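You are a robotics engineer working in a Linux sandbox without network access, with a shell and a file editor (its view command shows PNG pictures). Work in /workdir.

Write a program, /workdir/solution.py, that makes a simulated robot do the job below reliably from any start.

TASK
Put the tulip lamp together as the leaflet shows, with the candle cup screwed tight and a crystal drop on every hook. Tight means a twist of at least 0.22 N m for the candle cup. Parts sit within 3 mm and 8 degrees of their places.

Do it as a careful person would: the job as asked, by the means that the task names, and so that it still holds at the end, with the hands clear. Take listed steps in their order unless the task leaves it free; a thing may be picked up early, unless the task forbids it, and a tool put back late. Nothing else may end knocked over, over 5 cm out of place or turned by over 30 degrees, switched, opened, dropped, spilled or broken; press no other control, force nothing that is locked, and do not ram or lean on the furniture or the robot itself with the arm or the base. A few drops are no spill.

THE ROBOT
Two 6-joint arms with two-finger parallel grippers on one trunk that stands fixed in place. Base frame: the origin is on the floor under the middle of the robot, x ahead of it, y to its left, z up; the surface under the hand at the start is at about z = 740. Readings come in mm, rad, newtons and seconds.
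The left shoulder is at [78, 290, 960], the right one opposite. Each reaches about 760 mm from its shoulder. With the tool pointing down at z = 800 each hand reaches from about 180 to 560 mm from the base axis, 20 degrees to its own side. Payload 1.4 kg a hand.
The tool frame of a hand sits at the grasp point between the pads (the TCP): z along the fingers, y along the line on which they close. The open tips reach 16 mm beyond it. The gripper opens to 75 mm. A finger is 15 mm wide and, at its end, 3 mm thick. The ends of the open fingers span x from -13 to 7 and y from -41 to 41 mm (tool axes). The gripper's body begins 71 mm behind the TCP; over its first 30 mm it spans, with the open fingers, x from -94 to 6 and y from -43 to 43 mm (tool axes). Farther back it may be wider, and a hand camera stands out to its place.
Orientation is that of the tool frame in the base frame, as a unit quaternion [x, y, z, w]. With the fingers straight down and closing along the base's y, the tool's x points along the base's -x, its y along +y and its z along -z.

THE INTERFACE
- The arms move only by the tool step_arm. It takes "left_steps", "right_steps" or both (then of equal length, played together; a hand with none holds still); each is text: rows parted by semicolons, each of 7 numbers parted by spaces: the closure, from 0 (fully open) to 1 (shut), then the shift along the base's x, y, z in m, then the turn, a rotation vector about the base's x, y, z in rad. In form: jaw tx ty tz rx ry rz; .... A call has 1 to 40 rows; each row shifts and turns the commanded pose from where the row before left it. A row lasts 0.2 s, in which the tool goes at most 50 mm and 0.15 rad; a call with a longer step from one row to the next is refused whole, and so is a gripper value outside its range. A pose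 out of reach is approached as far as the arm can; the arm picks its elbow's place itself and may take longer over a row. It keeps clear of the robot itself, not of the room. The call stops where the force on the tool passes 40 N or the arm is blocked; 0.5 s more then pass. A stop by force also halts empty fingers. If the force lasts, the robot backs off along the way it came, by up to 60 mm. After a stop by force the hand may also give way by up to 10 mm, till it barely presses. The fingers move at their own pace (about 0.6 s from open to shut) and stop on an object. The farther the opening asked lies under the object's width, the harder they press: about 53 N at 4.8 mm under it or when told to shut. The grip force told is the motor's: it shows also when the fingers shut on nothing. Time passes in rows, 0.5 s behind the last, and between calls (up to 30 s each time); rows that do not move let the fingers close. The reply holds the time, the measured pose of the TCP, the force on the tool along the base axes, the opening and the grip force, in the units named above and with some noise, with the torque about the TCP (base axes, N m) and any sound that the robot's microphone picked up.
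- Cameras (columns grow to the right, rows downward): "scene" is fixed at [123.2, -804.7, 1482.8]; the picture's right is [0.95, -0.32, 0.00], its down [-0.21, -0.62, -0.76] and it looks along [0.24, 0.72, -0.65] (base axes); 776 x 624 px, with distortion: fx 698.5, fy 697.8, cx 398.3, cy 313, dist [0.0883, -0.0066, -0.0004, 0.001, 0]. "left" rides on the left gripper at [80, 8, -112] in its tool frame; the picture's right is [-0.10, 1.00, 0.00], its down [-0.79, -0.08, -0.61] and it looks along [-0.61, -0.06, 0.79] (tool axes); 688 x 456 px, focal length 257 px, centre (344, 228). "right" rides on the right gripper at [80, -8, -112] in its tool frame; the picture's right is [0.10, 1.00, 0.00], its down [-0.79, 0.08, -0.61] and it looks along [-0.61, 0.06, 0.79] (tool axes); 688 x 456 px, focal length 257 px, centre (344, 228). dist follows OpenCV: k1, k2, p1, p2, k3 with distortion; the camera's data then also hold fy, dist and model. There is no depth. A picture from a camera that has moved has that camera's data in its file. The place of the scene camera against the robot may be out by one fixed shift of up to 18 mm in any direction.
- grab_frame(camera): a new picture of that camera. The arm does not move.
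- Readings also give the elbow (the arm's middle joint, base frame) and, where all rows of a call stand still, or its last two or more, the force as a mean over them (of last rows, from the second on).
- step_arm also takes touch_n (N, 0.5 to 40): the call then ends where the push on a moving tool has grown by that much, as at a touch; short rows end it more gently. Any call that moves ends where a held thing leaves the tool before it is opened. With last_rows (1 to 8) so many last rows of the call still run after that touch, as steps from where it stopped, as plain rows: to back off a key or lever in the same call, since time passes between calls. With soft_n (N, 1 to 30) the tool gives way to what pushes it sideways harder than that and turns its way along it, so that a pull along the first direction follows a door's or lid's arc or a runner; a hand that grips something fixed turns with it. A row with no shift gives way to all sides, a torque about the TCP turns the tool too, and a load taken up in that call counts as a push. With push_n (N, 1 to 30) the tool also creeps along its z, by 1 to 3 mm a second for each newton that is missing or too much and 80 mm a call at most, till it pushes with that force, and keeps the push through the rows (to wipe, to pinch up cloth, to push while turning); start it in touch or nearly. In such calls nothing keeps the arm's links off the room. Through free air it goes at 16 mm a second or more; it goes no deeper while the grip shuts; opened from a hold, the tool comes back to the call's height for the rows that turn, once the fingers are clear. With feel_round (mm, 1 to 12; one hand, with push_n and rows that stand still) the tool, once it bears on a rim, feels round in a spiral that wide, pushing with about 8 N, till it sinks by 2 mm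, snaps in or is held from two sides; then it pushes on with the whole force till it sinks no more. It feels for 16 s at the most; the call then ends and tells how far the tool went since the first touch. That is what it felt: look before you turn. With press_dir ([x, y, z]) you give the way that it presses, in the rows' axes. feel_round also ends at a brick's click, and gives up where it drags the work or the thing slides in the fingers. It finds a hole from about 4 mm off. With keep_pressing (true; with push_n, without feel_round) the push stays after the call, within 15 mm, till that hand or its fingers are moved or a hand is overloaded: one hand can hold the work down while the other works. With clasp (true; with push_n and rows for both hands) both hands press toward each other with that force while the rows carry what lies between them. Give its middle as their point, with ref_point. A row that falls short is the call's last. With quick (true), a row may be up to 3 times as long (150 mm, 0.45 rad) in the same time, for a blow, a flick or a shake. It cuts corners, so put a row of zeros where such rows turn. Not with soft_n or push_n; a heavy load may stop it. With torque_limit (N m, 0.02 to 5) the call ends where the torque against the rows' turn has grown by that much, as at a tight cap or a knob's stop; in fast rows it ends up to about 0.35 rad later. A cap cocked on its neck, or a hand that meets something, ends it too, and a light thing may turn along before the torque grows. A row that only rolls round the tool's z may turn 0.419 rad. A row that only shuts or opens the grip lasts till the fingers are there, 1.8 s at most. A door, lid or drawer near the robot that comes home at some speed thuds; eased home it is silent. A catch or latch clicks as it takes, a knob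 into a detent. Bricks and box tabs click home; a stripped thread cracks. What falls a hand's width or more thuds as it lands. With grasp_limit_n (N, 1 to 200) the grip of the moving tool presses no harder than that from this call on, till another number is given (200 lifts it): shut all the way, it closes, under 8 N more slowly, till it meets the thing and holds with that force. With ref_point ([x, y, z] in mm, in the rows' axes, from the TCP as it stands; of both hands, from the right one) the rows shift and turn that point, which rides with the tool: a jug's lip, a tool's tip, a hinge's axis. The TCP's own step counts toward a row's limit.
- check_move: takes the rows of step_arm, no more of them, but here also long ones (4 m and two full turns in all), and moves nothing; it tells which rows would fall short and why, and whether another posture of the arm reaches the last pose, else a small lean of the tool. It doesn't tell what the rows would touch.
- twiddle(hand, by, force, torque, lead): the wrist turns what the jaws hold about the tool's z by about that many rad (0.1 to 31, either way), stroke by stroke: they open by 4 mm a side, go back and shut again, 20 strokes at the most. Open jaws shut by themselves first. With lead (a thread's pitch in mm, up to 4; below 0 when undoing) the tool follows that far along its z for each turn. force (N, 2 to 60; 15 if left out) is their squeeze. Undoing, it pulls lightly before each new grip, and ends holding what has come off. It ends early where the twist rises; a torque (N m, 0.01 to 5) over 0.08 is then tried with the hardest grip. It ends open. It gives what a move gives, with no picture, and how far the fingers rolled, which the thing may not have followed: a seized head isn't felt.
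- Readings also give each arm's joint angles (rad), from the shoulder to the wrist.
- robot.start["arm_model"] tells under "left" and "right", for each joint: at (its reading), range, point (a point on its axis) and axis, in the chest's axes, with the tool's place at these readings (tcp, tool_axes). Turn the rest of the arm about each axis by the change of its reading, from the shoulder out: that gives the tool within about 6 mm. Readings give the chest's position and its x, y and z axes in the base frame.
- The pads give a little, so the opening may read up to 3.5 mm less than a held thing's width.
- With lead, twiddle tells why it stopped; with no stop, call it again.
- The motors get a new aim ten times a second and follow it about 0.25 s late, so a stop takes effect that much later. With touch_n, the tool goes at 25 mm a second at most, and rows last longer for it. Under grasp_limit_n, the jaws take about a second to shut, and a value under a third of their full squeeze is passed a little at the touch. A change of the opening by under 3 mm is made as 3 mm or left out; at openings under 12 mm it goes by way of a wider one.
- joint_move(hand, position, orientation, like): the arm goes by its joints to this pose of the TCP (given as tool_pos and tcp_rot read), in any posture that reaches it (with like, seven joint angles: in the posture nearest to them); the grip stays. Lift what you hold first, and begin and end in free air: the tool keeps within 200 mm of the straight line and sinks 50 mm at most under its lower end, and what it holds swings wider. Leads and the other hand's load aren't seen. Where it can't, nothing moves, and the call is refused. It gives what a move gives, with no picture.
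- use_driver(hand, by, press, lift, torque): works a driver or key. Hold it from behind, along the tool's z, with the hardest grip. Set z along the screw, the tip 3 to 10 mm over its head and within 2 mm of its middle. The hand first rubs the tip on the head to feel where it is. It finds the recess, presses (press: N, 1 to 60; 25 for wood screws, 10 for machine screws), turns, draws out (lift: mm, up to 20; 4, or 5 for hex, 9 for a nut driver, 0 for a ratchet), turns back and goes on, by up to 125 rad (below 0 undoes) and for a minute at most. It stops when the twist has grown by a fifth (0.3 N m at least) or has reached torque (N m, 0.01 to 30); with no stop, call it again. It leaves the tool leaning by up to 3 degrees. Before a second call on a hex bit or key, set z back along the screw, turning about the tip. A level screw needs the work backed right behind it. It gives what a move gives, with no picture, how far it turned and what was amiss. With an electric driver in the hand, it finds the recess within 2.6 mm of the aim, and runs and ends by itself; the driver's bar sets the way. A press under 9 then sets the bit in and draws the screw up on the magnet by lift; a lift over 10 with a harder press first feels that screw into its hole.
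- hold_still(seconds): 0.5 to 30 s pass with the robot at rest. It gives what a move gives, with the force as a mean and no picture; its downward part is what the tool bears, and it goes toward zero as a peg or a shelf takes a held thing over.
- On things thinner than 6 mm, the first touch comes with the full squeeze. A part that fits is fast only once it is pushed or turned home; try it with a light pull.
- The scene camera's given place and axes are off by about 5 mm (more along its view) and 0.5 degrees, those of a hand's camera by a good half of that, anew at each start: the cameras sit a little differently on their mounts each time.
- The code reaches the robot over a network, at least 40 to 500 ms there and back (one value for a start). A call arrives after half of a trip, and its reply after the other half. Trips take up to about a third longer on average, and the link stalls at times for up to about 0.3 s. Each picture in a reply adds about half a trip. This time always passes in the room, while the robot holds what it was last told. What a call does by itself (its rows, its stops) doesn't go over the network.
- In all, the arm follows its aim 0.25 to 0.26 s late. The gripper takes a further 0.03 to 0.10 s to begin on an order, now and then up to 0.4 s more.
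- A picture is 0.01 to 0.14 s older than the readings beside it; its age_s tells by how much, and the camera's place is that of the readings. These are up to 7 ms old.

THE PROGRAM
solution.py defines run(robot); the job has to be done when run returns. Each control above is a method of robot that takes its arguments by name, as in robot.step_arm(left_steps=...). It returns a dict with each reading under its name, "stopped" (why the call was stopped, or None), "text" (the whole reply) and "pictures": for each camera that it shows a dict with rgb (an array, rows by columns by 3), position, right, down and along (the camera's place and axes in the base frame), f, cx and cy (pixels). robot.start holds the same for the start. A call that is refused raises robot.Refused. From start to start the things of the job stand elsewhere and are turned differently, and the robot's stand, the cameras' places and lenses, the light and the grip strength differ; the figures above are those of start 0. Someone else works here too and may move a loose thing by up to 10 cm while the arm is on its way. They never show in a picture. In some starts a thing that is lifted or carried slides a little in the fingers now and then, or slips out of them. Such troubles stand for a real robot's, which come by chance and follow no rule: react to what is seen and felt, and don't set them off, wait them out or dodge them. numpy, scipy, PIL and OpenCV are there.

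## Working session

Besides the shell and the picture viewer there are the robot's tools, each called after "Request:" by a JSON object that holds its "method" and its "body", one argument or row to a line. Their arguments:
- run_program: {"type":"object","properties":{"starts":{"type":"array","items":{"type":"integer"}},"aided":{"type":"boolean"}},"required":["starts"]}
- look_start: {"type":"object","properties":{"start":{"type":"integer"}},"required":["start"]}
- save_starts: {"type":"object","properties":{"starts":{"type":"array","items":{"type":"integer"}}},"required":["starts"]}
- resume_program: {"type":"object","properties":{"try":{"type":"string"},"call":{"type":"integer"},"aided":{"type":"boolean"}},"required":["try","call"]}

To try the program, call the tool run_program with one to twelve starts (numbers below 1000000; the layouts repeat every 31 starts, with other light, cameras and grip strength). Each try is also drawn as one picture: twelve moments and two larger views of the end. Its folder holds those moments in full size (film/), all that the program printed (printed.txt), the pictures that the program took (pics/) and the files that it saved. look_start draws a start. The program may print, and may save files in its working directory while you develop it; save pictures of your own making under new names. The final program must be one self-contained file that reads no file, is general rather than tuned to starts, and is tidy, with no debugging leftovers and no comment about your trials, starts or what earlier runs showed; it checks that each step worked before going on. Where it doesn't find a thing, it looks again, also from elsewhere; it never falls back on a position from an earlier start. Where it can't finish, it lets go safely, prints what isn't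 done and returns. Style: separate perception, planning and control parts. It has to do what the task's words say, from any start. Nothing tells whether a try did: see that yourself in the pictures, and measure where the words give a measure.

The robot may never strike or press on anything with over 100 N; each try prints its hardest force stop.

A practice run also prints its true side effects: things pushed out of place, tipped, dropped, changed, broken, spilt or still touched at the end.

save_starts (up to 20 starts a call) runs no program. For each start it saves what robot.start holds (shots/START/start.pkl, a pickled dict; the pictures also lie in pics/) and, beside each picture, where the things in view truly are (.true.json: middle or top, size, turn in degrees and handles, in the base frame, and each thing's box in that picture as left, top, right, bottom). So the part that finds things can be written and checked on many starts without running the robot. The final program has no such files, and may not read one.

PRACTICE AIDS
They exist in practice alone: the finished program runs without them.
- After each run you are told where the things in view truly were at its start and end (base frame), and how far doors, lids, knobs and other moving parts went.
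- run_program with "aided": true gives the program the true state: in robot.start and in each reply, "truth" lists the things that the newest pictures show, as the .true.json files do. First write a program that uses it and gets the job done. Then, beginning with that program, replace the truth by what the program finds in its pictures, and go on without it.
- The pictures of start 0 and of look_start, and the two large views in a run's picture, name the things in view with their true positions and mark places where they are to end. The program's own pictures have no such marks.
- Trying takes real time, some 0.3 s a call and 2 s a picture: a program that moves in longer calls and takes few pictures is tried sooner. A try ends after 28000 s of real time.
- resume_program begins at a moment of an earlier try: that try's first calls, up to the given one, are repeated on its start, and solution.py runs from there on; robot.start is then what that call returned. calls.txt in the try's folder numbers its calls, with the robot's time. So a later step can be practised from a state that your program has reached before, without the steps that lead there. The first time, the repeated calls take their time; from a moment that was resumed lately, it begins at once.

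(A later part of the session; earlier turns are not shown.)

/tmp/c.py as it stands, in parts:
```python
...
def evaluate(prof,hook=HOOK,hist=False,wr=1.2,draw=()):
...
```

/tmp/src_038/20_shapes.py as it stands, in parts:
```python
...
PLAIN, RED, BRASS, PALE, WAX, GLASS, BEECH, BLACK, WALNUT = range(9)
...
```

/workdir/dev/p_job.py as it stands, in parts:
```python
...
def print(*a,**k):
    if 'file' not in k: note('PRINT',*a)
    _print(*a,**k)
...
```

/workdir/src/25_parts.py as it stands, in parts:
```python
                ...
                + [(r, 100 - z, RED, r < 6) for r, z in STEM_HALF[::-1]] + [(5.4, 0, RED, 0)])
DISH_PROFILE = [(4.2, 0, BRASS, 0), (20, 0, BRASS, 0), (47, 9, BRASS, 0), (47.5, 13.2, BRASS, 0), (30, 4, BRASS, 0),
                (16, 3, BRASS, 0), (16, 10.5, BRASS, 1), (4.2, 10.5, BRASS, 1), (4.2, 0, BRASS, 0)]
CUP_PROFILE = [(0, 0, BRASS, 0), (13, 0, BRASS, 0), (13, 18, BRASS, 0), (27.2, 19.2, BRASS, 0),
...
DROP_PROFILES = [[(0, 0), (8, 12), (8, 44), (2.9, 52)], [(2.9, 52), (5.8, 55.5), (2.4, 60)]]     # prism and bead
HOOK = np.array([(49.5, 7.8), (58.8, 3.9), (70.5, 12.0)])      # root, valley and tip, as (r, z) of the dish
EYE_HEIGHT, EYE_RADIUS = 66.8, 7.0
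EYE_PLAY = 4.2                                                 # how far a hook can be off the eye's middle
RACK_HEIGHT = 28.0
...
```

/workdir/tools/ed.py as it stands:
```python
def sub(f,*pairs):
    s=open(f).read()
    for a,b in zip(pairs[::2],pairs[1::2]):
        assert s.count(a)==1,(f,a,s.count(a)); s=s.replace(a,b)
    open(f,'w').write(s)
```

```bash
cd /workdir && python3 - <<'EOF'
import json,glob
for s in (0,1,2):
    for f in glob.glob(f'shots/{s}/pics/*scene.true.json'):
        d=json.load(open(f))
        for t in (d if isinstance(d,list) else d.get('things',d)):
            if any(k in str(t) for k in ('dish','drop')): print(str(t)[:260])
    break
EOF
grep -n "HOOK\|EYE_PLAY\|DISH_PROFILE" src/*.py | grep -v "^src/25"; sed -n 1,140p src/50_planning.py
```

```text
{'name': 'drip dish', 'centre': [273.0, 32.0, 747.0], 'size': [142.0, 125.0, 14.0], 'yaw': 25.0, 'tilt': 0, 'foot_top_z': [740.0, 754.0], 'box': [278, 298, 360, 355]}
{'name': 'crystal drop', 'centre': [390.0, -151.0, 782.0], 'size': [16.0, 16.0, 74.0], 'yaw': -19.0, 'tilt': 0, 'foot_top_z': [745.0, 819.0], 'box': [422, 351, 433, 383]}
{'name': 'crystal drop', 'centre': [368.0, -218.0, 782.0], 'size': [16.0, 16.0, 74.0], 'yaw': -19.0, 'tilt': 0, 'foot_top_z': [745.0, 819.0], 'box': [422, 388, 435, 421]}
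{'name': 'crystal drop', 'centre': [345.0, -284.0, 782.0], 'size': [16.0, 16.0, 74.0], 'yaw': -19.0, 'tilt': 0, 'foot_top_z': [745.0, 819.0], 'box': [424, 429, 437, 463]}
{'name': 'crystal drop', 'centre': [457.0, -174.0, 782.0], 'size': [16.0, 16.0, 74.0], 'yaw': -19.0, 'tilt': 0, 'foot_top_z': [745.0, 819.0], 'box': [471, 351, 483, 383]}
{'name': 'crystal drop', 'centre': [434.0, -240.0, 782.0], 'size': [16.0, 16.0, 74.0], 'yaw': -19.0, 'tilt': 0, 'foot_top_z': [745.0, 819.0], 'box': [475, 388, 488, 421]}
{'name': 'crystal drop', 'centre': [412.0, -306.0, 782.0], 'size': [16.0, 16.0, 74.0], 'yaw': -19.0, 'tilt': 0, 'foot_top_z': [745.0, 819.0], 'box': [479, 429, 493, 464]}
src/30_vision.py:288:        return self.support(*(body for body in self.bodies if body.name == "dish"), beyond=HOOK[0, 0] + 2)
src/40_world.py:31:def at_hook(hook, attitude, eye=HOOK[1] - (0, EYE_PLAY)):
src/40_world.py:93:        return r < HOOK[2, 0] - 2 and np.hypot(side, z - np.interp(r, *HOOK.T)) < EYE_PLAY + 1
src/50_planning.py:220:        return [Hold(shifted(hold_on_axis(6.5, tilt, (2, 0, 11.5)), (-HOOK[1, 0] - 1, 0, 0)), 24, 2.4, 2 + tilt / 60)
src/50_planning.py:313:        return Errand(name, [Way(cost, at_hook(hook, attitude, HOOK[2] + (22, 1)), at_hook(hook, attitude))
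src/50_planning.py:368:            if np.linalg.norm(eye - HOOK[1]) < 20:
src/50_planning.py:369:                along = [HOOK[1]] * bool(eye[0] < HOOK[1, 0] + 3) + [HOOK[2] + (2, 1)]
src/50_planning.py:370:                points = along if place.is_threaded(name) else [(HOOK[2, 0] + 12, eye[1])]
src/50_planning.py:371:                return [at_hook(hook, (inverse(hook) @ T)[:3, :3], point) for point in points + [HOOK[2] + (22, 1)]]
src/80_job.py:189:        number, planned, (valley, tip) = place.hook_near(way.goal), self.situation(hand), HOOK[1:]
src/80_job.py:204:        self.reach(hand, eye_at(valley - (0, EYE_PLAY)), speed=25.0)
# ======================================================================
# Planning: room to move
# ======================================================================

AMPLE = 30.0                    # gaps wider than this are all the same
ARM_GUARD, TRUNK_GUARD = 36.0, 8.0      # what the robot itself keeps between its parts
RAISING = np.array([0, -1.0, 0.15, 0.6, 0, 0])      # a change of posture that lifts the hand


def gap(a, b, guard=0.0):
    """The gap between two solids, each a shape with its pose, less a guard."""
    (shape_a, T_a), (shape_b, T_b), ample = a, b, AMPLE + guard
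    least = np.linalg.norm(apply(T_a, shape_a.middle) - apply(T_b, shape_b.middle)) - shape_a.size - shape_b.size
    if least < ample:
        a_in_b = inverse(T_b) @ T_a
        least = shape_b.distance(apply(a_in_b, shape_a.middle)[None], np.inf)[0] - shape_a.size
        if least < ample:
            least = min(shape_b.distance(apply(a_in_b, shape_a.cloud), ample).min(),
                        shape_a.distance(apply(inverse(a_in_b), shape_b.cloud), ample).min())
    return least - guard


def height_over_table(solid):
    shape, T = solid
    return (shape.cloud @ T[2, :3]).min() + T[2, 3] - TABLE_Z


def load_of(hand):
    """What a hand holds, as a shape with its pose in the tool frame."""
    return hand.held and (hand.held.shape, hand.held.frame.local())


def arm_solids(hand, q, opening, load=None):
    """The fingers, palm, camera, wrist, forearm, upper arm and, if any, the load."""
    T = hand.tool_at(q)
    links = hand.kinematics.link_solids(hand.calibration.true_joints(q))[::-1]
    return ([(finger_shape(round(opening)), T), (PALM, T), (STALK, T)] + links
            + ([(load[0], T @ load[1])] if load else []))


def present_solids(hand):
    return arm_solids(hand, hand.q, hand.opening, load_of(hand))


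class Clearance:
    """Measures how far one arm, with its load, keeps from everything else.

    The fingers may touch the things in `felt`, the load those in `met`; both may brush those in `grazed`.
    """

    def __init__(self, place, hand, opening, load=None, felt=(), met=(), grazed=(), absent=(), other_arm=()):
        self.hand, self.opening, self.load = hand, opening, load
        self.felt, self.met, self.grazed, self.other_arm = felt, met, grazed, list(other_arm)
        self.things = {name: (body.shape, body.frame.world()) for name, body in place.things.items()
                       if name not in absent and all(body is not each.held for each in place.hands)}

    def gaps(self, q):
        for k, solid in enumerate(arm_solids(self.hand, q, self.opening, self.load)):
            for name in ["table", *self.things]:
                if name not in (self.felt if k == 0 else self.met if k == 6 else ()):
                    width = height_over_table(solid) if name == "table" else gap(solid, self.things[name])
                    if width < -2 or k not in (0, 6) or name not in self.grazed:
                        yield width
            yield from (gap(solid, other, ARM_GUARD) for other in self.other_arm)
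            yield from (gap(solid, (part, np.eye(4)), TRUNK_GUARD) for part in TRUNK if k not in (4, 5))

    def __call__(self, q, needed=-np.inf):
        """The least gap at a posture; the search ends at one under `needed`."""
        least = AMPLE
        for width in self.gaps(q):
            least = min(least, width)
            if least < needed:
                break
        return least

    def least(self, postures, needed):
        least = AMPLE
        for q in postures:
            least = least if least < needed else min(least, self(q, needed))
        return least


def joint_distance(a, b):
    return np.linalg.norm((b - a) * (1.3, 1.3, 1.0, 0.7, 0.6, 0.35))


def densified(corners, step=0.045):
    """The postures along straight pieces in joint space, without the first."""
    return [q for a, b in zip(corners, corners[1:]) for q in np.linspace(a, b, int(joint_distance(a, b) / step) + 2)[1:]]


def straight(start, end, step=8.0):
    """The poses along the straight way from one to another, without the first."""
    d = difference(start, end)
    count = int(max(np.linalg.norm(d[:3]), 100 * np.linalg.norm(d[3:])) / step) + 1
    return [blend(start, end, k / count) for k in range(1, count + 1)]


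def detour(is_free, start, goal):
    """The corners of a way that is found by growing a random tree from either end, or None."""
    dice, trees = np.random.default_rng(0), [[[start]], [[goal]]]
    for count in range(70):
        target = (start + dice.uniform() * (goal - start) + dice.uniform(0, 0.6) * RAISING
                  + dice.normal(0, (0.3, 0.25, 0.3, 0.4, 0.4, 0.3)))
        for tree in trees[::1 if count % 2 else -1]:
            branch = min(tree, key=lambda corners: joint_distance(corners[-1], target))
            tree.append(branch + list(takewhile(is_free, densified([branch[-1], target])))[-1:])
            target = tree[-1][-1]
        if joint_distance(trees[0][-1][-1], trees[1][-1][-1]) < 1e-6:
            corners = trees[0][-1] + trees[1][-1][-2::-1]
            for k in range(len(corners) - 2, 0, -1):
                if all(map(is_free, densified([corners[k - 1], corners[k + 1]]))):
                    del corners[k]
            return corners
    return None


def route(clearance, goal):
    """A free way from the present posture to another, or None. It may be as tight as its ends only near them."""
    start = clearance.hand.q
    ends = [(q, clearance(q) - 1.5) for q in (start, goal)]
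    plain = [[]] + [vias for lift in (0.12, 0.25, 0.45) for vias in (
        [goal + lift * RAISING], [start + lift * RAISING], [start + lift * RAISING, goal + lift * RAISING])]

    def is_free(margin, q):
        needed = min(margin, *(room + 25 * joint_distance(q, end) for end, room in ends))
        return clearance.hand.kinematics.slack(q) > 0 and clearance(q, needed) >= needed
    for margin in (22, 12, 6):
        for vias in plain:
            path = densified([start] + vias + [goal])
            if all(is_free(margin, q) for q in path[2::3] + path[0::3] + path[1::3]):
                return path
        corners = margin < 22 and detour(partial(is_free, margin), start, goal)
        if corners:
            return densified(corners)
    return None


def strain(hand, q):
    """How much a posture is to be avoided; infinite if it can't be had."""
```

```bash
cd /workdir && cat /tmp/di.py > /tmp/c.py && cat >> /tmp/c.py <<'EOF'
P=[(4.2,0,BRASS,0),(20,0,BRASS,0),(38,3.5,BRASS,0),(46,10.3,BRASS,0),(47.3,14,BRASS,0),(30,4,BRASS,0),(16,3,BRASS,0),(16,10,BRASS,1),(4.2,10,BRASS,1),(4.2,0,BRASS,0)]
for h in ([(49.5,8.2),(58.4,1.9),(70,11.5)],[(49.5,8.2),(58,2),(70,12)],[(49.5,8.2),(58,1.5),(70,11)],[(49.5,8),(58.5,1.5),(70,11)],[(49.5,8),(58.5,2),(70,11)],[(49.5,7.5),(58,2),(70,10.5)],[(49.5,8),(58,1),(70,10)],[(49.5,8),(58.5,1.7),(69.5,10.5)]):
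  for wr in (0.9,1.2,1.5):
    print(h,wr,end=' '); evaluate(P,np.array(h),wr=wr)
evaluate(P,np.array([(49.5,8),(58.5,1.7),(69.5,10.5)]),wr=1.2,draw=(0,5,9,13,22,24))
EOF
time python3 /tmp/c.py
```

```text
[(49.5, 8.2), (58.4, 1.9), (70, 11.5)] 0.9 z -0.2  xy 0.5 low 0.66 high 0.77 min 0.59 hooks 0.79
[(49.5, 8.2), (58.4, 1.9), (70, 11.5)] 1.2 z -0.2  xy 0.5 low 0.66 high 0.77 min 0.59 hooks 0.79
[(49.5, 8.2), (58.4, 1.9), (70, 11.5)] 1.5 z -0.2  xy 0.5 low 0.65 high 0.75 min 0.58 hooks 0.74
[(49.5, 8.2), (58, 2), (70, 12)] 0.9 z -0.1  xy 0.4 low 0.65 high 0.75 min 0.59 hooks 0.76
[(49.5, 8.2), (58, 2), (70, 12)] 1.2 z -0.1  xy 0.5 low 0.65 high 0.76 min 0.59 hooks 0.76
[(49.5, 8.2), (58, 2), (70, 12)] 1.5 z -0.1  xy 0.5 low 0.64 high 0.75 min 0.57 hooks 0.71
[(49.5, 8.2), (58, 1.5), (70, 11)] 0.9 z -0.1  xy 0.5 low 0.67 high 0.76 min 0.60 hooks 0.81
[(49.5, 8.2), (58, 1.5), (70, 11)] 1.2 z -0.2  xy 0.5 low 0.67 high 0.76 min 0.61 hooks 0.81
[(49.5, 8.2), (58, 1.5), (70, 11)] 1.5 z -0.2  xy 0.5 low 0.66 high 0.75 min 0.58 hooks 0.76
[(49.5, 8), (58.5, 1.5), (70, 11)] 0.9 z -0.2  xy 0.5 low 0.67 high 0.76 min 0.59 hooks 0.81
[(49.5, 8), (58.5, 1.5), (70, 11)] 1.2 z -0.2  xy 0.5 low 0.67 high 0.76 min 0.59 hooks 0.80
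[(49.5, 8), (58.5, 1.5), (70, 11)] 1.5 z -0.2  xy 0.6 low 0.66 high 0.75 min 0.58 hooks 0.75
[(49.5, 8), (58.5, 2), (70, 11)] 0.9 z -0.2  xy 0.5 low 0.67 high 0.77 min 0.61 hooks 0.82
[(49.5, 8), (58.5, 2), (70, 11)] 1.2 z -0.2  xy 0.6 low 0.68 high 0.77 min 0.62 hooks 0.82
[(49.5, 8), (58.5, 2), (70, 11)] 1.5 z -0.2  xy 0.6 low 0.66 high 0.75 min 0.58 hooks 0.78
[(49.5, 7.5), (58, 2), (70, 10.5)] 0.9 z -0.1  xy 0.5 low 0.68 high 0.76 min 0.60 hooks 0.85
[(49.5, 7.5), (58, 2), (70, 10.5)] 1.2 z -0.1  xy 0.5 low 0.68 high 0.77 min 0.61 hooks 0.86
[(49.5, 7.5), (58, 2), (70, 10.5)] 1.5 z -0.2  xy 0.5 low 0.67 high 0.76 min 0.60 hooks 0.81
[(49.5, 8), (58, 1), (70, 10)] 0.9 z -0.2  xy 0.7 low 0.67 high 0.76 min 0.59 hooks 0.82
[(49.5, 8), (58, 1), (70, 10)] 1.2 z -0.2  xy 0.7 low 0.67 high 0.76 min 0.57 hooks 0.80
[(49.5, 8), (58, 1), (70, 10)] 1.5 z -0.3  xy 0.8 low 0.66 high 0.73 min 0.57 hooks 0.73
[(49.5, 8), (58.5, 1.7), (69.5, 10.5)] 0.9 z -0.2  xy 0.5 low 0.68 high 0.77 min 0.61 hooks 0.84
[(49.5, 8), (58.5, 1.7), (69.5, 10.5)] 1.2 z -0.2  xy 0.6 low 0.68 high 0.77 min 0.61 hooks 0.83
[(49.5, 8), (58.5, 1.7), (69.5, 10.5)] 1.5 z -0.2  xy 0.6 low 0.67 high 0.75 min 0.59 hooks 0.79
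z -0.2  xy 0.6 low 0.68 high 0.77 min 0.61 hooks 0.83
real	0m11.134s
user	0m11.098s
sys	0m0.248s
```

View /workdir/view/m.png

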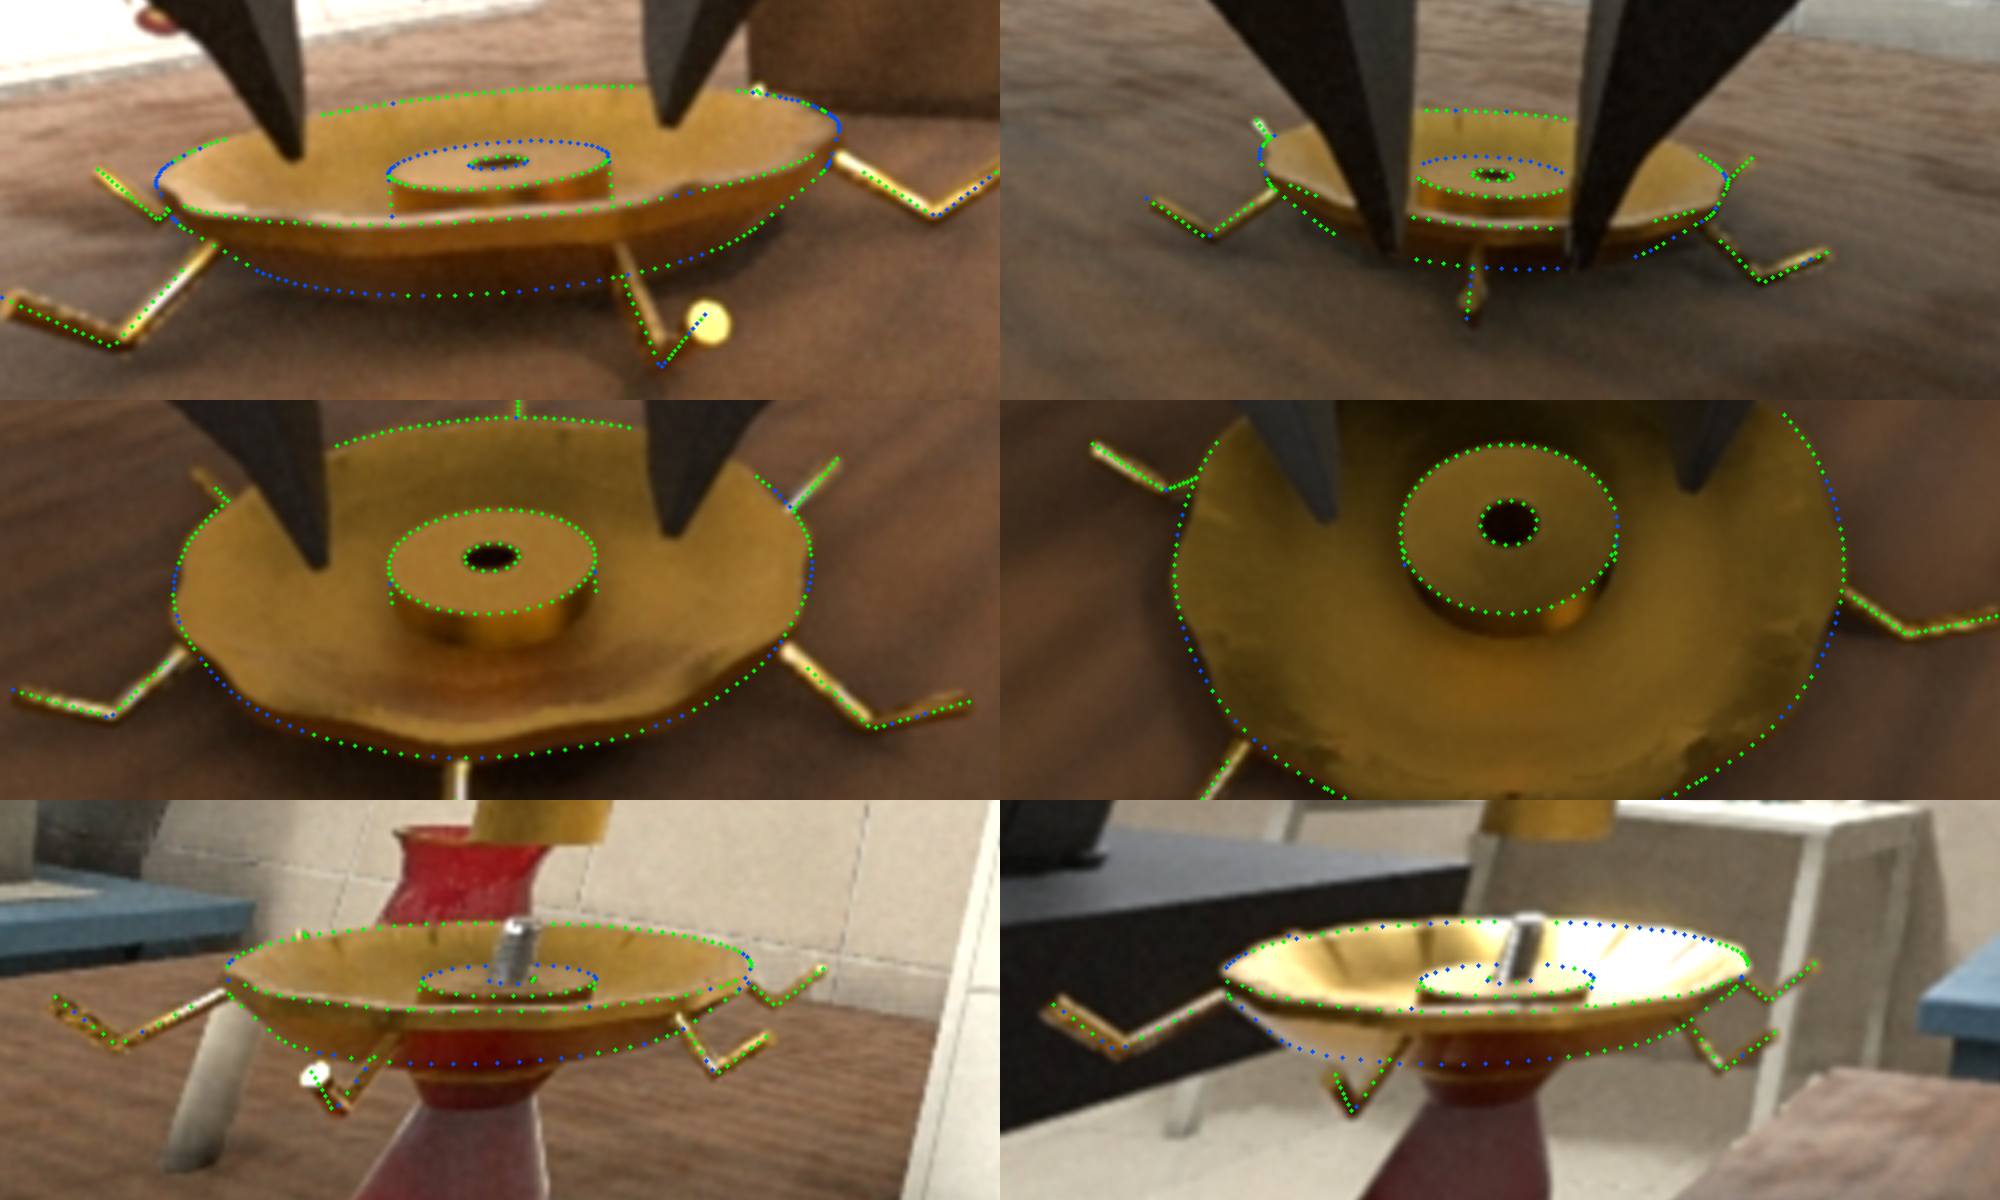

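```bash
cd /workdir && python3 - <<'EOF'
import sys; sys.path.insert(0,'tools')
from ed import sub
sub('src/25_parts.py','''DISH_PROFILE = [(4.2, 0, BRASS, 0), (20, 0, BRASS, 0), (47, 9, BRASS, 0), (47.5, 13.2, BRASS, 0), (30, 4, BRASS, 0),
                (16, 3, BRASS, 0), (16, 10.5, BRASS, 1), (4.2, 10.5, BRASS, 1), (4.2, 0, BRASS, 0)]''',
'''DISH_PROFILE = [(4.2, 0, BRASS, 0), (20, 0, BRASS, 0), (38, 3.5, BRASS, 0), (46, 10.3, BRASS, 0), (47.3, 14, BRASS, 0),
                (30, 4, BRASS, 0), (16, 3, BRASS, 0), (16, 10, BRASS, 1), (4.2, 10, BRASS, 1), (4.2, 0, BRASS, 0)]''',
'HOOK = np.array([(49.5, 7.8), (58.8, 3.9), (70.5, 12.0)])      #','HOOK = np.array([(49.5, 7.5), (58.0, 2.0), (70.0, 10.5)])      #',
'EYE_PLAY = 4.2                                                 # how far a hook can be off the eye\'s middle',
'EYE_PLAY = 3.3                                                 # how far the eye\'s middle hangs under a hook\'s valley')
sub('src/40_world.py','< EYE_PLAY + 1','< EYE_PLAY + 2')
EOF
sed -n 140,556p src/50_planning.py
```

```text
    """How much a posture is to be avoided; infinite if it can't be had."""
    slack = hand.kinematics.slack(q)
    if slack < 0.06:
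        return np.inf
    return 0.1 / slack + 0.6 * (q[4] - np.pi / 2) ** 2 + 0.08 * q[5] ** 2


def crowding(least_gap, needed=3.0):
    return np.inf if least_gap < needed else 8 / least_gap


def crampedness(room):
    return (np.maximum(130 - room, 0) / 45) ** 2


def cheapest(candidates, surcharge):
    """The best of some (cost, item) pairs, once a surcharge is added, which is worked out for promising ones only."""
    best_cost, best = np.inf, None
    for cost, item in sorted(candidates, key=lambda candidate: candidate[0]):
        if cost + 0.5 >= best_cost:
            break
        cost += surcharge(item)
        if cost < best_cost:
            best_cost, best = cost, item
    return best_cost, best


# ======================================================================
# Planning: where to take hold and how to put down
# ======================================================================

# The tool's pose on an upright part, the fingers' opening before and at the grip, a cost,
# and by how much the closing fingers tip the part over toward the hand.
Hold = namedtuple("Hold", "tool opening width cost scoop", defaults=[np.eye(4)])
Pick = namedtuple("Pick", "hand hold tool")         # the tool's pose is in the part's frame
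Way = namedtuple("Way", "cost start goal")          # two poses between which a part goes straight to its place
Errand = namedtuple("Errand", "name ways met")      # a part, the ways to its place, and what it may touch there
STANDOFF = 50.0
CUP_GRIP = 28.0                                     # the height at which the fingers hold the cup


def hold_on_axis(height, tilt, pad=(0, 0, 0), aside=0):
    """The tool pose that has this point between the pads on the part's axis."""
    return pose(UP * height, tool_axes(aside * DEG, tilt * DEG)) @ pose(-np.array(pad, float))


def pinch_on_rim(swing, side):
    """The tool pose that has the shade's flared lip between the pads, swung in the plane of that lip."""
    flare = rotation([0, -SHADE_FLARE, 0]) @ np.diag([-1.0, 1, -1]) @ rotation(UP * side * 90 * DEG)
    return pose((-SHADE_LIP[0], 0, SHADE_LIP[1]), flare @ rotation([0, swing * DEG, 0])) @ pose((-swing / 20, 0, -9.5))


def rim_holds():
    """Pinches of the shade's lip. Swung any farther, the broad back of the inner finger would ride on the rim."""
    return [Hold(pinch_on_rim(swing, side), 26, 5, 0.5 * (swing / 30) ** 2) for swing in (0, 15, 30, -25) for side in (1, -1)]


def holds_of(kind):
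    if kind == "foot":
        return [Hold(hold_on_axis(122, tilt), 45, 7.8, abs(tilt - 25) / 60) for tilt in (0, 15, 30, 45, 60, 70)]
    if kind == "stem":
        return [Hold(hold_on_axis(56, tilt, (0, 0, 4)), 68, 37.5, abs(tilt - 40) / 50) for tilt in (15, 30, 40, 50, 60, 68)]
    if kind == "dish":
        return [Hold(hold_on_axis(6.5, tilt, (tilt / 14, 0, 12.5)), 48, 32, tilt / 60) for tilt in (0, 10, 20, 30, 40, 50)]
    if kind == "cup":
        return [Hold(hold_on_axis(CUP_GRIP, tilt, (0, 0, 7)), 75, 55, tilt / 30) for tilt in (0, 15, 30, 45, 55)]
    if kind == "candle":
        return [Hold(hold_on_axis(52, tilt, (0, 0, 4)), 48, 20, abs(tilt - 35) / 50) for tilt in (15, 25, 35, 45, 55, 65)]
    if kind == "drop":
        return [Hold(hold_on_axis(38, tilt, (0, 0, 7), aside), 30, 14.5, abs(tilt - 55) / 20 + abs(aside) / 25)
                for tilt in (34, 41, 48, 55) for aside in (0, 15, -15, 30, -30, 45, -45)]
    return rim_holds()


def far_holds_of(kind):
    """Holds that don't suit the lamp, but are good for fetching a part nearer or for turning it."""
    if kind == "drop":
        return [Hold(hold_on_axis(38, tilt, (0, 0, 7), aside + 22.5), 30, 14.5, tilt / 60)
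                for tilt in (0, 15, 30) for aside in (0, 45, 90, 135)]
    if kind == "dish":
        return [Hold(shifted(hold_on_axis(6.5, tilt, (2, 0, 11.5)), (-HOOK[1, 0] - 1, 0, 0)), 24, 2.4, 2 + tilt / 60)
                for tilt in (40, 48)]
    if kind == "shade":
        pinches = [(pinch_on_rim(0, side), -side * scoop * DEG) for side in (1, -1) for scoop in (14, 26, 38)]
        return [Hold(tool @ scoop, 30, 5, 2 + 3 * abs(angle), scoop) for tool, angle in pinches
                for scoop in [turned(np.eye(4), (angle, 0, 0), np.array([0, 0, 9.5]))]]
    return []


def fallen_holds_of(kind):
    """Holds for a part that has fallen over. Narrow, shallow ones let the hand lean sideways."""
    height, width, fits = {"stem": (56, 37.5, [(58, 6), (46, 11.5)]), "candle": (45, 20, [(36, 9.5), (27, 12)]),
                           "cup": (CUP_GRIP, 55, [(72, 7)]), "shade": (9, 44, [(64, 4)]),
                           "drop": (35, 14.5, [(27, 10.5), (21, 11.5)])}[kind]
    tilts = {"cup": range(-150, 151, 15), "shade": (-150, -135, -120, -105, -90, -75, 120, 135, 150)}.get(
        kind, (-130, -120, -110, -100, -90, -80, -70, -60, -40, 50, 58, 66, 74, 82, 90, 98, 106, 114, 122, 132))
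    asides = (22.5, -22.5, 67.5, -67.5) if kind == "drop" else (0,)
    holds = [Hold(hold_on_axis(height, tilt, (0, 0, depth), aside), opening, width, 12 / (opening - width))
             for (opening, depth), tilt, aside in product(fits, tilts, asides)]
    return holds + rim_holds() * (kind == "shade")


def backed_off(tool, distance=STANDOFF):
    return shifted(tool, -distance * tool[:3, 2])


def drawn_back(hand, tool, distance=STANDOFF):
    """The tool backed off, and tilted outward if the arm is too short for that."""
    tool = backed_off(tool, distance)
    axis = unit(np.cross(tool[:3, 3] - hand.base(), UP))
    for tilt in np.linspace(0, distance / 150, 6):
        tilted = turned(tool, tilt * axis, tool[:3, 3])
        if hand.kinematics.slack(hand.posture_for(tilted)) > 0.05:
            return tilted
    return tool


def drawn_in(hand, tool):
    """The tool moved toward the arm's base, if the arm is too short for it as it is."""
    nearer = [shifted(tool, distance * unit((hand.base() - tool[:3, 3]) * (1, 1, 0))) for distance in range(0, 41, 4)]
    return next((T for T in nearer if hand.kinematics.slack(hand.posture_for(T)) > 0.02), tool)


def on_cup(T, hold, turn):
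    return upright(T[0, 3], T[1, 3], turn, T[2, 3]) @ hold.tool


def longest_run(flags):
    """The indices of the longest unbroken stretch of true flags that lie on a circle."""
    best, run = [], []
    for k in list(range(len(flags))) * 2:
        run = (run + [k])[-len(flags):] if flags[k] else []
        best = max(best, run, key=len)
    return best


def share_hidden(eye, points, solids):
    return np.any([shape.hides(apply(inverse(T), eye), apply(inverse(T), points)) for shape, T in solids], axis=0).mean()


def spaced(spots, costs, count, spacing=40.0):
    """The cheapest places that keep a distance from each other, as (cost, place) pairs."""
    kept = []
    for k in np.argsort(costs):
        if len(kept) < count and all(np.linalg.norm(spots[k] - other) > spacing for _, other in kept):
            kept.append((costs[k], spots[k]))
    return kept


class Planner:
    """Chooses holds, places and viewpoints."""

    def __init__(self, place):
        self.place = place

    # ---- errands

    @staticmethod
    def lowered(name, goal, rise, met=(), turns=range(0, 360, 10)):
        goals = [goal @ upright(0, 0, turn * DEG, 0) for turn in turns]
        return Errand(name, [Way(0, shifted(each, rise * UP), each) for each in goals], met)

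    def onto_table(self, name, spot):
        return self.lowered(name, upright(*spot[:2]), 30)

    def onto_lamp(self, name):
        goal = self.place.pose("foot") @ pose(SEATS[name] * UP)
        return self.lowered(name, goal, TOPS[name] + 18 - SEATS[name], self.place.family("foot"))

    @staticmethod
    def onto_hook(name, hooks):
        attitudes = [((twist / 9) ** 2 + tip / 8, rotation([0, tip * DEG, 0]) @ rotation(UP * (turn + twist) * DEG))
                     for turn in (0, 180) for twist in (0, -5, 5, -14, 14) for tip in (0, 7, 14)]
        return Errand(name, [Way(cost, at_hook(hook, attitude, HOOK[2] + (22, 1)), at_hook(hook, attitude))
                             for hook in hooks for cost, attitude in attitudes], ["dish"])

    def putting_down(self, name, hands, lying):
        """Errands, with their costs, that put a part where one of these hands reaches it well."""
        place, kind = self.place, kind_of(name)
        spots, room, reaches = self.free_spots(name)
        reach = np.min([reaches[place.hands.index(hand)] for hand in hands], axis=0)
        spots = spaced(spots, np.abs(reach - 410) / 60 + crampedness(room), 10)
        if kind == "drop":
            errands = [(abs(turn) / 30, self.lowered(name, place.pose("rack") @ hole, 30, ["rack"], (turn, turn + 180)))
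                       for hole in place.free_holes(name) for turn in (0, 20, -20, 40, -40, 65, -65, 90)]
        else:
            errands = [(cost, self.onto_table(name, spot)) for cost, spot in spots]
        return errands + [(cost + 3, self.lowered(name, upright(*spot[:2], turn * DEG) @ resting(kind, tilt), 30))
                          for tilt in FALLEN.get(kind, [])[:lying] for cost, spot in spots[:4] for turn in range(0, 360, 45)]

    def aside(self, hand):
        """The handiest errand that rids a hand of what it holds, if need be a little above the table, or None."""
        errands = [(cost + 2 * short, errand._replace(ways=[way._replace(goal=shifted(way.goal, short * UP)) for way in errand.ways]))
                   for cost, errand in self.putting_down(hand.held.name, [hand], True) for short in (0, 8, 16)]
        return cheapest(errands, lambda errand: self.put(errand, hand, hand.held.frame.local(), hand.hold.opening)[0])[1]

    def fetching(self, name, making_way_for=None):
        """The errand that brings a part to where it is best taken anew for the lamp, or None."""
        fallen, holds = rest_tilt(name, self.place.pose(name)) > 0, self.holds_for(name, far=True)

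        def surcharge(errand):
            cost, later = self.pick(errand, holds)[0], self.supposing(name, errand.ways[0].goal)
            if cost == np.inf or making_way_for and not later.can_lift(making_way_for):
                return np.inf
            return max(cost + min(later.pick_to_fit(name)[0], 30 if fallen else np.inf) - 9, 0)
        return cheapest(self.putting_down(name, self.place.hands, fallen), surcharge)[1]

    def clearing(self, name):
        """The errand that takes away a loose part which keeps the hands from this one, or None."""
        loose_parts = [other for other in SEATS if other != name and self.place.things[other].frame.parent is None]
        errands = (self.fetching(other, name) for other in loose_parts if self.without([other]).can_lift(name))
        return next(filter(None, errands), None)

    def rise_to_clear(self, name):
        """How far to lift a part so that it is free of the table, the rack or the lamp."""
        T = self.place.pose(name)
        offset = (T - self.place.pose("foot"))[:3, 3]
        if name in TOPS and np.hypot(*offset[:2]) < 25:
            return max(TOPS[name] + 18 - offset[2], 1)
        wanted = 47 if lean(T) > 1 else 32
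        return np.clip(wanted + 5 - height_over_table((self.place.things[name].shape, T)), 1, wanted)

    def way_out(self, name):
        """The poses through which a held part gets free of the hook, or of whatever else it is at."""
        place, T = self.place, self.place.pose(name)
        if kind_of(name) == "drop":
            hook = place.hook(place.hook_near(T))
            eye = apply(inverse(hook) @ T, EYE_HEIGHT * UP)[::2]
            if np.linalg.norm(eye - HOOK[1]) < 20:
                along = [HOOK[1]] * bool(eye[0] < HOOK[1, 0] + 3) + [HOOK[2] + (2, 1)]
                points = along if place.is_threaded(name) else [(HOOK[2, 0] + 12, eye[1])]
                return [at_hook(hook, (inverse(hook) @ T)[:3, :3], point) for point in points + [HOOK[2] + (22, 1)]]
        return [shifted(T, self.rise_to_clear(name) * UP)]

    # ---- taking and putting

    def holds_for(self, name, far=False):
        kind = kind_of(name)
        return fallen_holds_of(kind) if rest_tilt(name, self.place.pose(name)) else holds_of(kind) + far_holds_of(kind) * far

    def pick(self, errand, holds=None):
        """The best way to take a part for an errand, with its cost."""
        place, name, T = self.place, errand.name, self.place.pose(errand.name)
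        candidates, later, grazed = [], {}, ["table"] + ["rack"] * (rest_tilt(name, T) > 0)
        for hand, hold in product(place.hands, holds or self.holds_for(name)):
            step = 180 if kind_of(name) == "drop" else 60 if hold.width < 3 else 10
            for turn in range(0, 360, step):
                tool = upright(0, 0, turn * DEG, 0) @ hold.tool
                candidates.append((strain(hand, hand.posture_for(T @ tool)) + hold.cost, Pick(hand, hold, tool)))

        def surcharge(pick):
            hand, hold, tool = pick.hand, pick.hold, T @ pick.tool
            if later.get((hand, id(hold))) == np.inf:
                return np.inf
            clearance = Clearance(place, hand, hold.opening, felt=[name], grazed=grazed)
            postures = [hand.posture_for(each) for each in (tool, drawn_back(hand, tool, 25), drawn_back(hand, tool))]
            if min(hand.kinematics.slack(q) for q in postures + [hand.posture_for(shifted(tool, 30 * UP))]) < 0.03:
                return np.inf
            cost = crowding(clearance.least(postures, 3)) + self.drawbacks(name, hand, tool)
            if cost < np.inf and errand.ways and (hand, id(hold)) not in later:
                later[hand, id(hold)] = self.put(errand, hand, hold.scoop @ inverse(hold.tool), hold.opening)[0] - 0.3
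            return cost + later.get((hand, id(hold)), 0)
        return cheapest(candidates, surcharge)

    def drawbacks(self, name, hand, tool):
        """The cost of the trunk hiding a part from the hand that nears it, and of like approaches having failed."""
        points = apply(self.place.pose(name), self.place.things[name].shape.cloud[::7])
        hidden = max(share_hidden(apply(backed_off(tool, way), CAMERA_PLACE), points, TRUNK_SCREENS[:1]) for way in (0, STANDOFF))
        failures = [difference(tool, failed) for whose, failed in self.place.failed_approaches if whose is hand]
        return 6 * hidden + 2.5 * sum(np.linalg.norm(d[:3]) < 25 and np.linalg.norm(d[3:]) < 25 * DEG for d in failures)

    def put(self, errand, hand, grip, opening):
        """The best way for a part that has the pose `grip` in the hand, with its cost."""
        load, back = (self.place.things[errand.name].shape, grip), inverse(grip)
        clearance = Clearance(self.place, hand, opening, load, met=errand.met, grazed=["table"], absent=[errand.name])

        def postures(way):
            return [hand.posture_for(T @ back) for T in (way.goal, way.start)]
        ahead = [way for way in errand.ways if (way.goal - way.start)[:3, 3] @ (way.goal @ back)[:3, 2] > 0
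                 and strain(hand, hand.posture_for(way.goal @ back)) < np.inf]
        return cheapest([(way.cost + max(strain(hand, q) for q in postures(way)), way) for way in ahead],
                        lambda way: crowding(clearance.least(postures(way), 2), 2))

    def turning(self, wanted):
        """A hand and hold that turn the cup clockwise, with the turn to begin at and the longest stroke."""
        T, step = self.place.pose("cup"), 10 * DEG
        candidates = []
        for hand, hold in product(self.place.hands, holds_of("cup")):
            postures = [hand.posture_for(on_cup(T, hold, k * step)) for k in range(36)]
            run = longest_run([strain(hand, q) < 2.2 for q in postures])
            if len(run) > 3:
                candidates.append((hold.cost + max(wanted / step / len(run), 1), (hand, hold, postures, run)))

        def surcharge(candidate):
            hand, hold, postures, run = candidate
            clearance = Clearance(self.place, hand, hold.opening, felt=["cup"])
            before, run[:] = len(run), longest_run([k in run and clearance(postures[k], 6) >= 6 for k in range(36)])
            return max(wanted / step / len(run), 1) - max(wanted / step / before, 1) if len(run) > 3 else np.inf
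        best = cheapest(candidates, surcharge)[1]
        if best is None:
            return None
        hand, hold, _, run = best
        stroke = min(wanted, (len(run) - 1) * step)
        return hand, hold, run[0] * step + ((len(run) - 1) * step + stroke) / 2, stroke

    def without(self, names):
        """A planner for the workplace as it would be without these things."""
        place = self.place.imagined()
        for name in names:
            del place.things[name]
        return Planner(place)

    def bare(self):
        return self.without(self.place.carried_by("dish"))

    def can_lift(self, name):
        return self.pick(Errand(name, [], ()), self.holds_for(name, far=True))[1] is not None

    def pick_to_fit(self, name):
        """The best way to take a part for the lamp, with its cost, were the lamp turned to suit."""
        if kind_of(name) != "drop":
            return self.pick(self.onto_lamp(name))
        return self.bare().pick(self.onto_hook(name, [self.place.hook(0, turn * DEG) for turn in range(0, 360, 20)]))

    def next_drop(self):
        """Of the drops that don't hang yet, the nearest one that can be taken, else the nearest, with the cost."""
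        names = sorted(self.place.unhung(), key=lambda name: self.place.pose(name)[0, 3])
        costs = ((name, self.pick_to_fit(name)[0]) for name in names)
        return next((each for each in costs if each[1] < np.inf), (names[0], np.inf))

    def turn_for(self, name):
        """How far to turn the lamp clockwise, so that a free hook suits the way in which a drop can be taken."""
        place, pick, bare, step = self.place, self.pick_to_fit(name)[1], self.bare(), 10 * DEG
        costs = np.array([bare.put(self.onto_hook(name, [place.hook(0, k * step)]), pick.hand, inverse(pick.hold.tool),
                                   pick.hold.opening)[0] for k in range(36)])
        ease = np.maximum(costs.min() + 1.0 - costs, 0) ** 0.5
        gains = [sum(ease[(6 * number - k) % 36] for number in place.free_hooks()) for k in range(36)]
        return 0.0 if gains[0] > 0.4 else (2 + np.argmax((gains - np.arange(36) / 30)[2:])) * step

    def viewpoint(self, hand, points, beside, keep_off=(), across=None, slope=0.0):
        """A posture from which a hand's camera sees these points well: looking down by `slope`, across a line of sight."""
        place, target = self.place, np.mean(points, axis=0)
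        mount = hand.calibration.mount.local()
        clearance = Clearance(place, hand, hand.opening, load_of(hand), other_arm=beside + list(keep_off))
        screens = list(clearance.things.values()) + beside + TRUNK_SCREENS
        eyes = [target + distance * (np.cos(rise) * level(azimuth) + np.sin(rise) * UP) for distance in (170, 220, 290)
                for rise in slope + np.array([8, 22, 40]) * DEG for azimuth in np.arange(0, 360, 15) * DEG]
        tools = [pose(eye, tool_axes(heading(target - eye) + aside * DEG, tilt * DEG)) @ pose(-mount[:3, 3])
                 for eye in eyes if np.hypot(*(eye - hand.base())[:2]) < 520
                 for aside, tilt in product((-32, 0, 32), (10, 30, 50, 70))]

        def cost_of(tool):
            camera = tool @ mount
            local = apply(inverse(camera), points)
            slopes = np.abs(local[:, :2]) / np.maximum(local[:, 2:], 1)
            if (slopes > (1.1, 0.75)).any():
                return np.inf
            sight = target - camera[:3, 3]
            alike = 0 if across is None else (unit(sight * (1, 1, 0)) @ unit(across * (1, 1, 0))) ** 2
            return np.linalg.norm(sight) / 100 + 3 * alike + 1.5 * (unit(sight)[2] + 1.5 * slope) ** 2 + 0.5 * slopes.max()
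        options = [(cost_of(tool), tool) for tool in tools]
        options = [(cost, hand.posture_for(tool)) for cost, tool in options if cost < np.inf]
        candidates = [(cost + strain(hand, q), q) for cost, q in options] + [(cost_of(hand.tool()) - 0.6, hand.q)]

        def surcharge(q):
            tool = hand.tool_at(q)
            eye, own = apply(tool, mount[:3, 3]), [(finger_shape(round(hand.opening), 3), tool), (PALM, tool)]
            flanks = np.vstack([points + width * unit(np.cross(target - eye, UP)) for width in (-32, 32)])
            hidden = share_hidden(eye, points + 22 * unit(eye - points), screens + own)
            return np.inf if hidden > 0.7 else 5 * hidden + 4 * share_hidden(eye, flanks, own) + crowding(clearance(q, 14), 14)
        return cheapest([each for each in candidates if each[0] < np.inf], surcharge)[1]

    # ---- places on the table

    def free_spots(self, name):
        """Places on the table with room for a thing, the room that each has, and how far it is from each arm."""
        place, grid = self.place, Grid((260, -420), (620, 421), 15.0)
        cloud = place.things[name].shape.cloud
        radius, room = np.hypot(*cloud[:, :2].T).max(), np.full(len(grid.points), 150.0)
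        for other, body in place.things.items():
            if other not in place.family(name) and all(body is not hand.held for hand in place.hands):
                local = inverse(body.frame.world())
                for z in (5, 35, 110):
                    room = np.minimum(room, body.shape.distance(apply(local, grid.points + z * UP), 150))
        good = (room > radius + 8) & (place.table.margin(grid.points) > min(radius, 60) + 12)
        spots = grid.points[good]
        return spots, room[good], np.array([np.hypot(*(spots - hand.base())[:, :2].T) for hand in place.hands])

    def supposing(self, name, T):
        """A planner for the workplace as it would be with a thing resting there."""
        place = self.place.imagined()
        place.attach(name, None, T, loose(0, 0))
        return Planner(place)

    def lamp_spot(self):
        """Where to build: within one hand's reach from above and the other's from the side, with room."""
        spots, room, reaches = self.free_spots("foot")
        near, far = np.sort(reaches, axis=0)
        to_rack = reaches[np.argmin([np.linalg.norm(hand.base() - self.place.pose("rack")[:3, 3]) for hand in self.place.hands])]
        costs = (np.maximum(near - 385, 0) / 50 + np.maximum(near - 480, 0) / 10 + np.maximum(300 - near, 0) / 40
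                 + np.maximum(far - 540, 0) / 50 + np.maximum(450 - to_rack, 0) / 15 + crampedness(room))

        def surcharge(spot):
            moving = self.pick(self.onto_table("foot", spot))[0]
            return np.inf if moving == np.inf else self.supposing("foot", upright(*spot[:2])).hindrance()
        return cheapest(spaced(spots, costs, 10), surcharge)[1]

    def hindrance(self):
        """Build the lamp in thought, and add up the costs of the steps that aren't easy."""
        place, total = self.place, 0.0
        for name in ("stem", "dish", "cup", "candle", "shade"):
            total += np.clip(self.pick_to_fit(name)[0] - 4, 0, 6)
            place.attach(name, place.things["foot"].frame, pose(SEATS[name] * UP), loose(0, 0))
            if name == "cup":
                total += 20 * (self.turning(210 * DEG) is None)
                total += np.clip(self.next_drop()[1] - 6, 0, 12)
        return total
```

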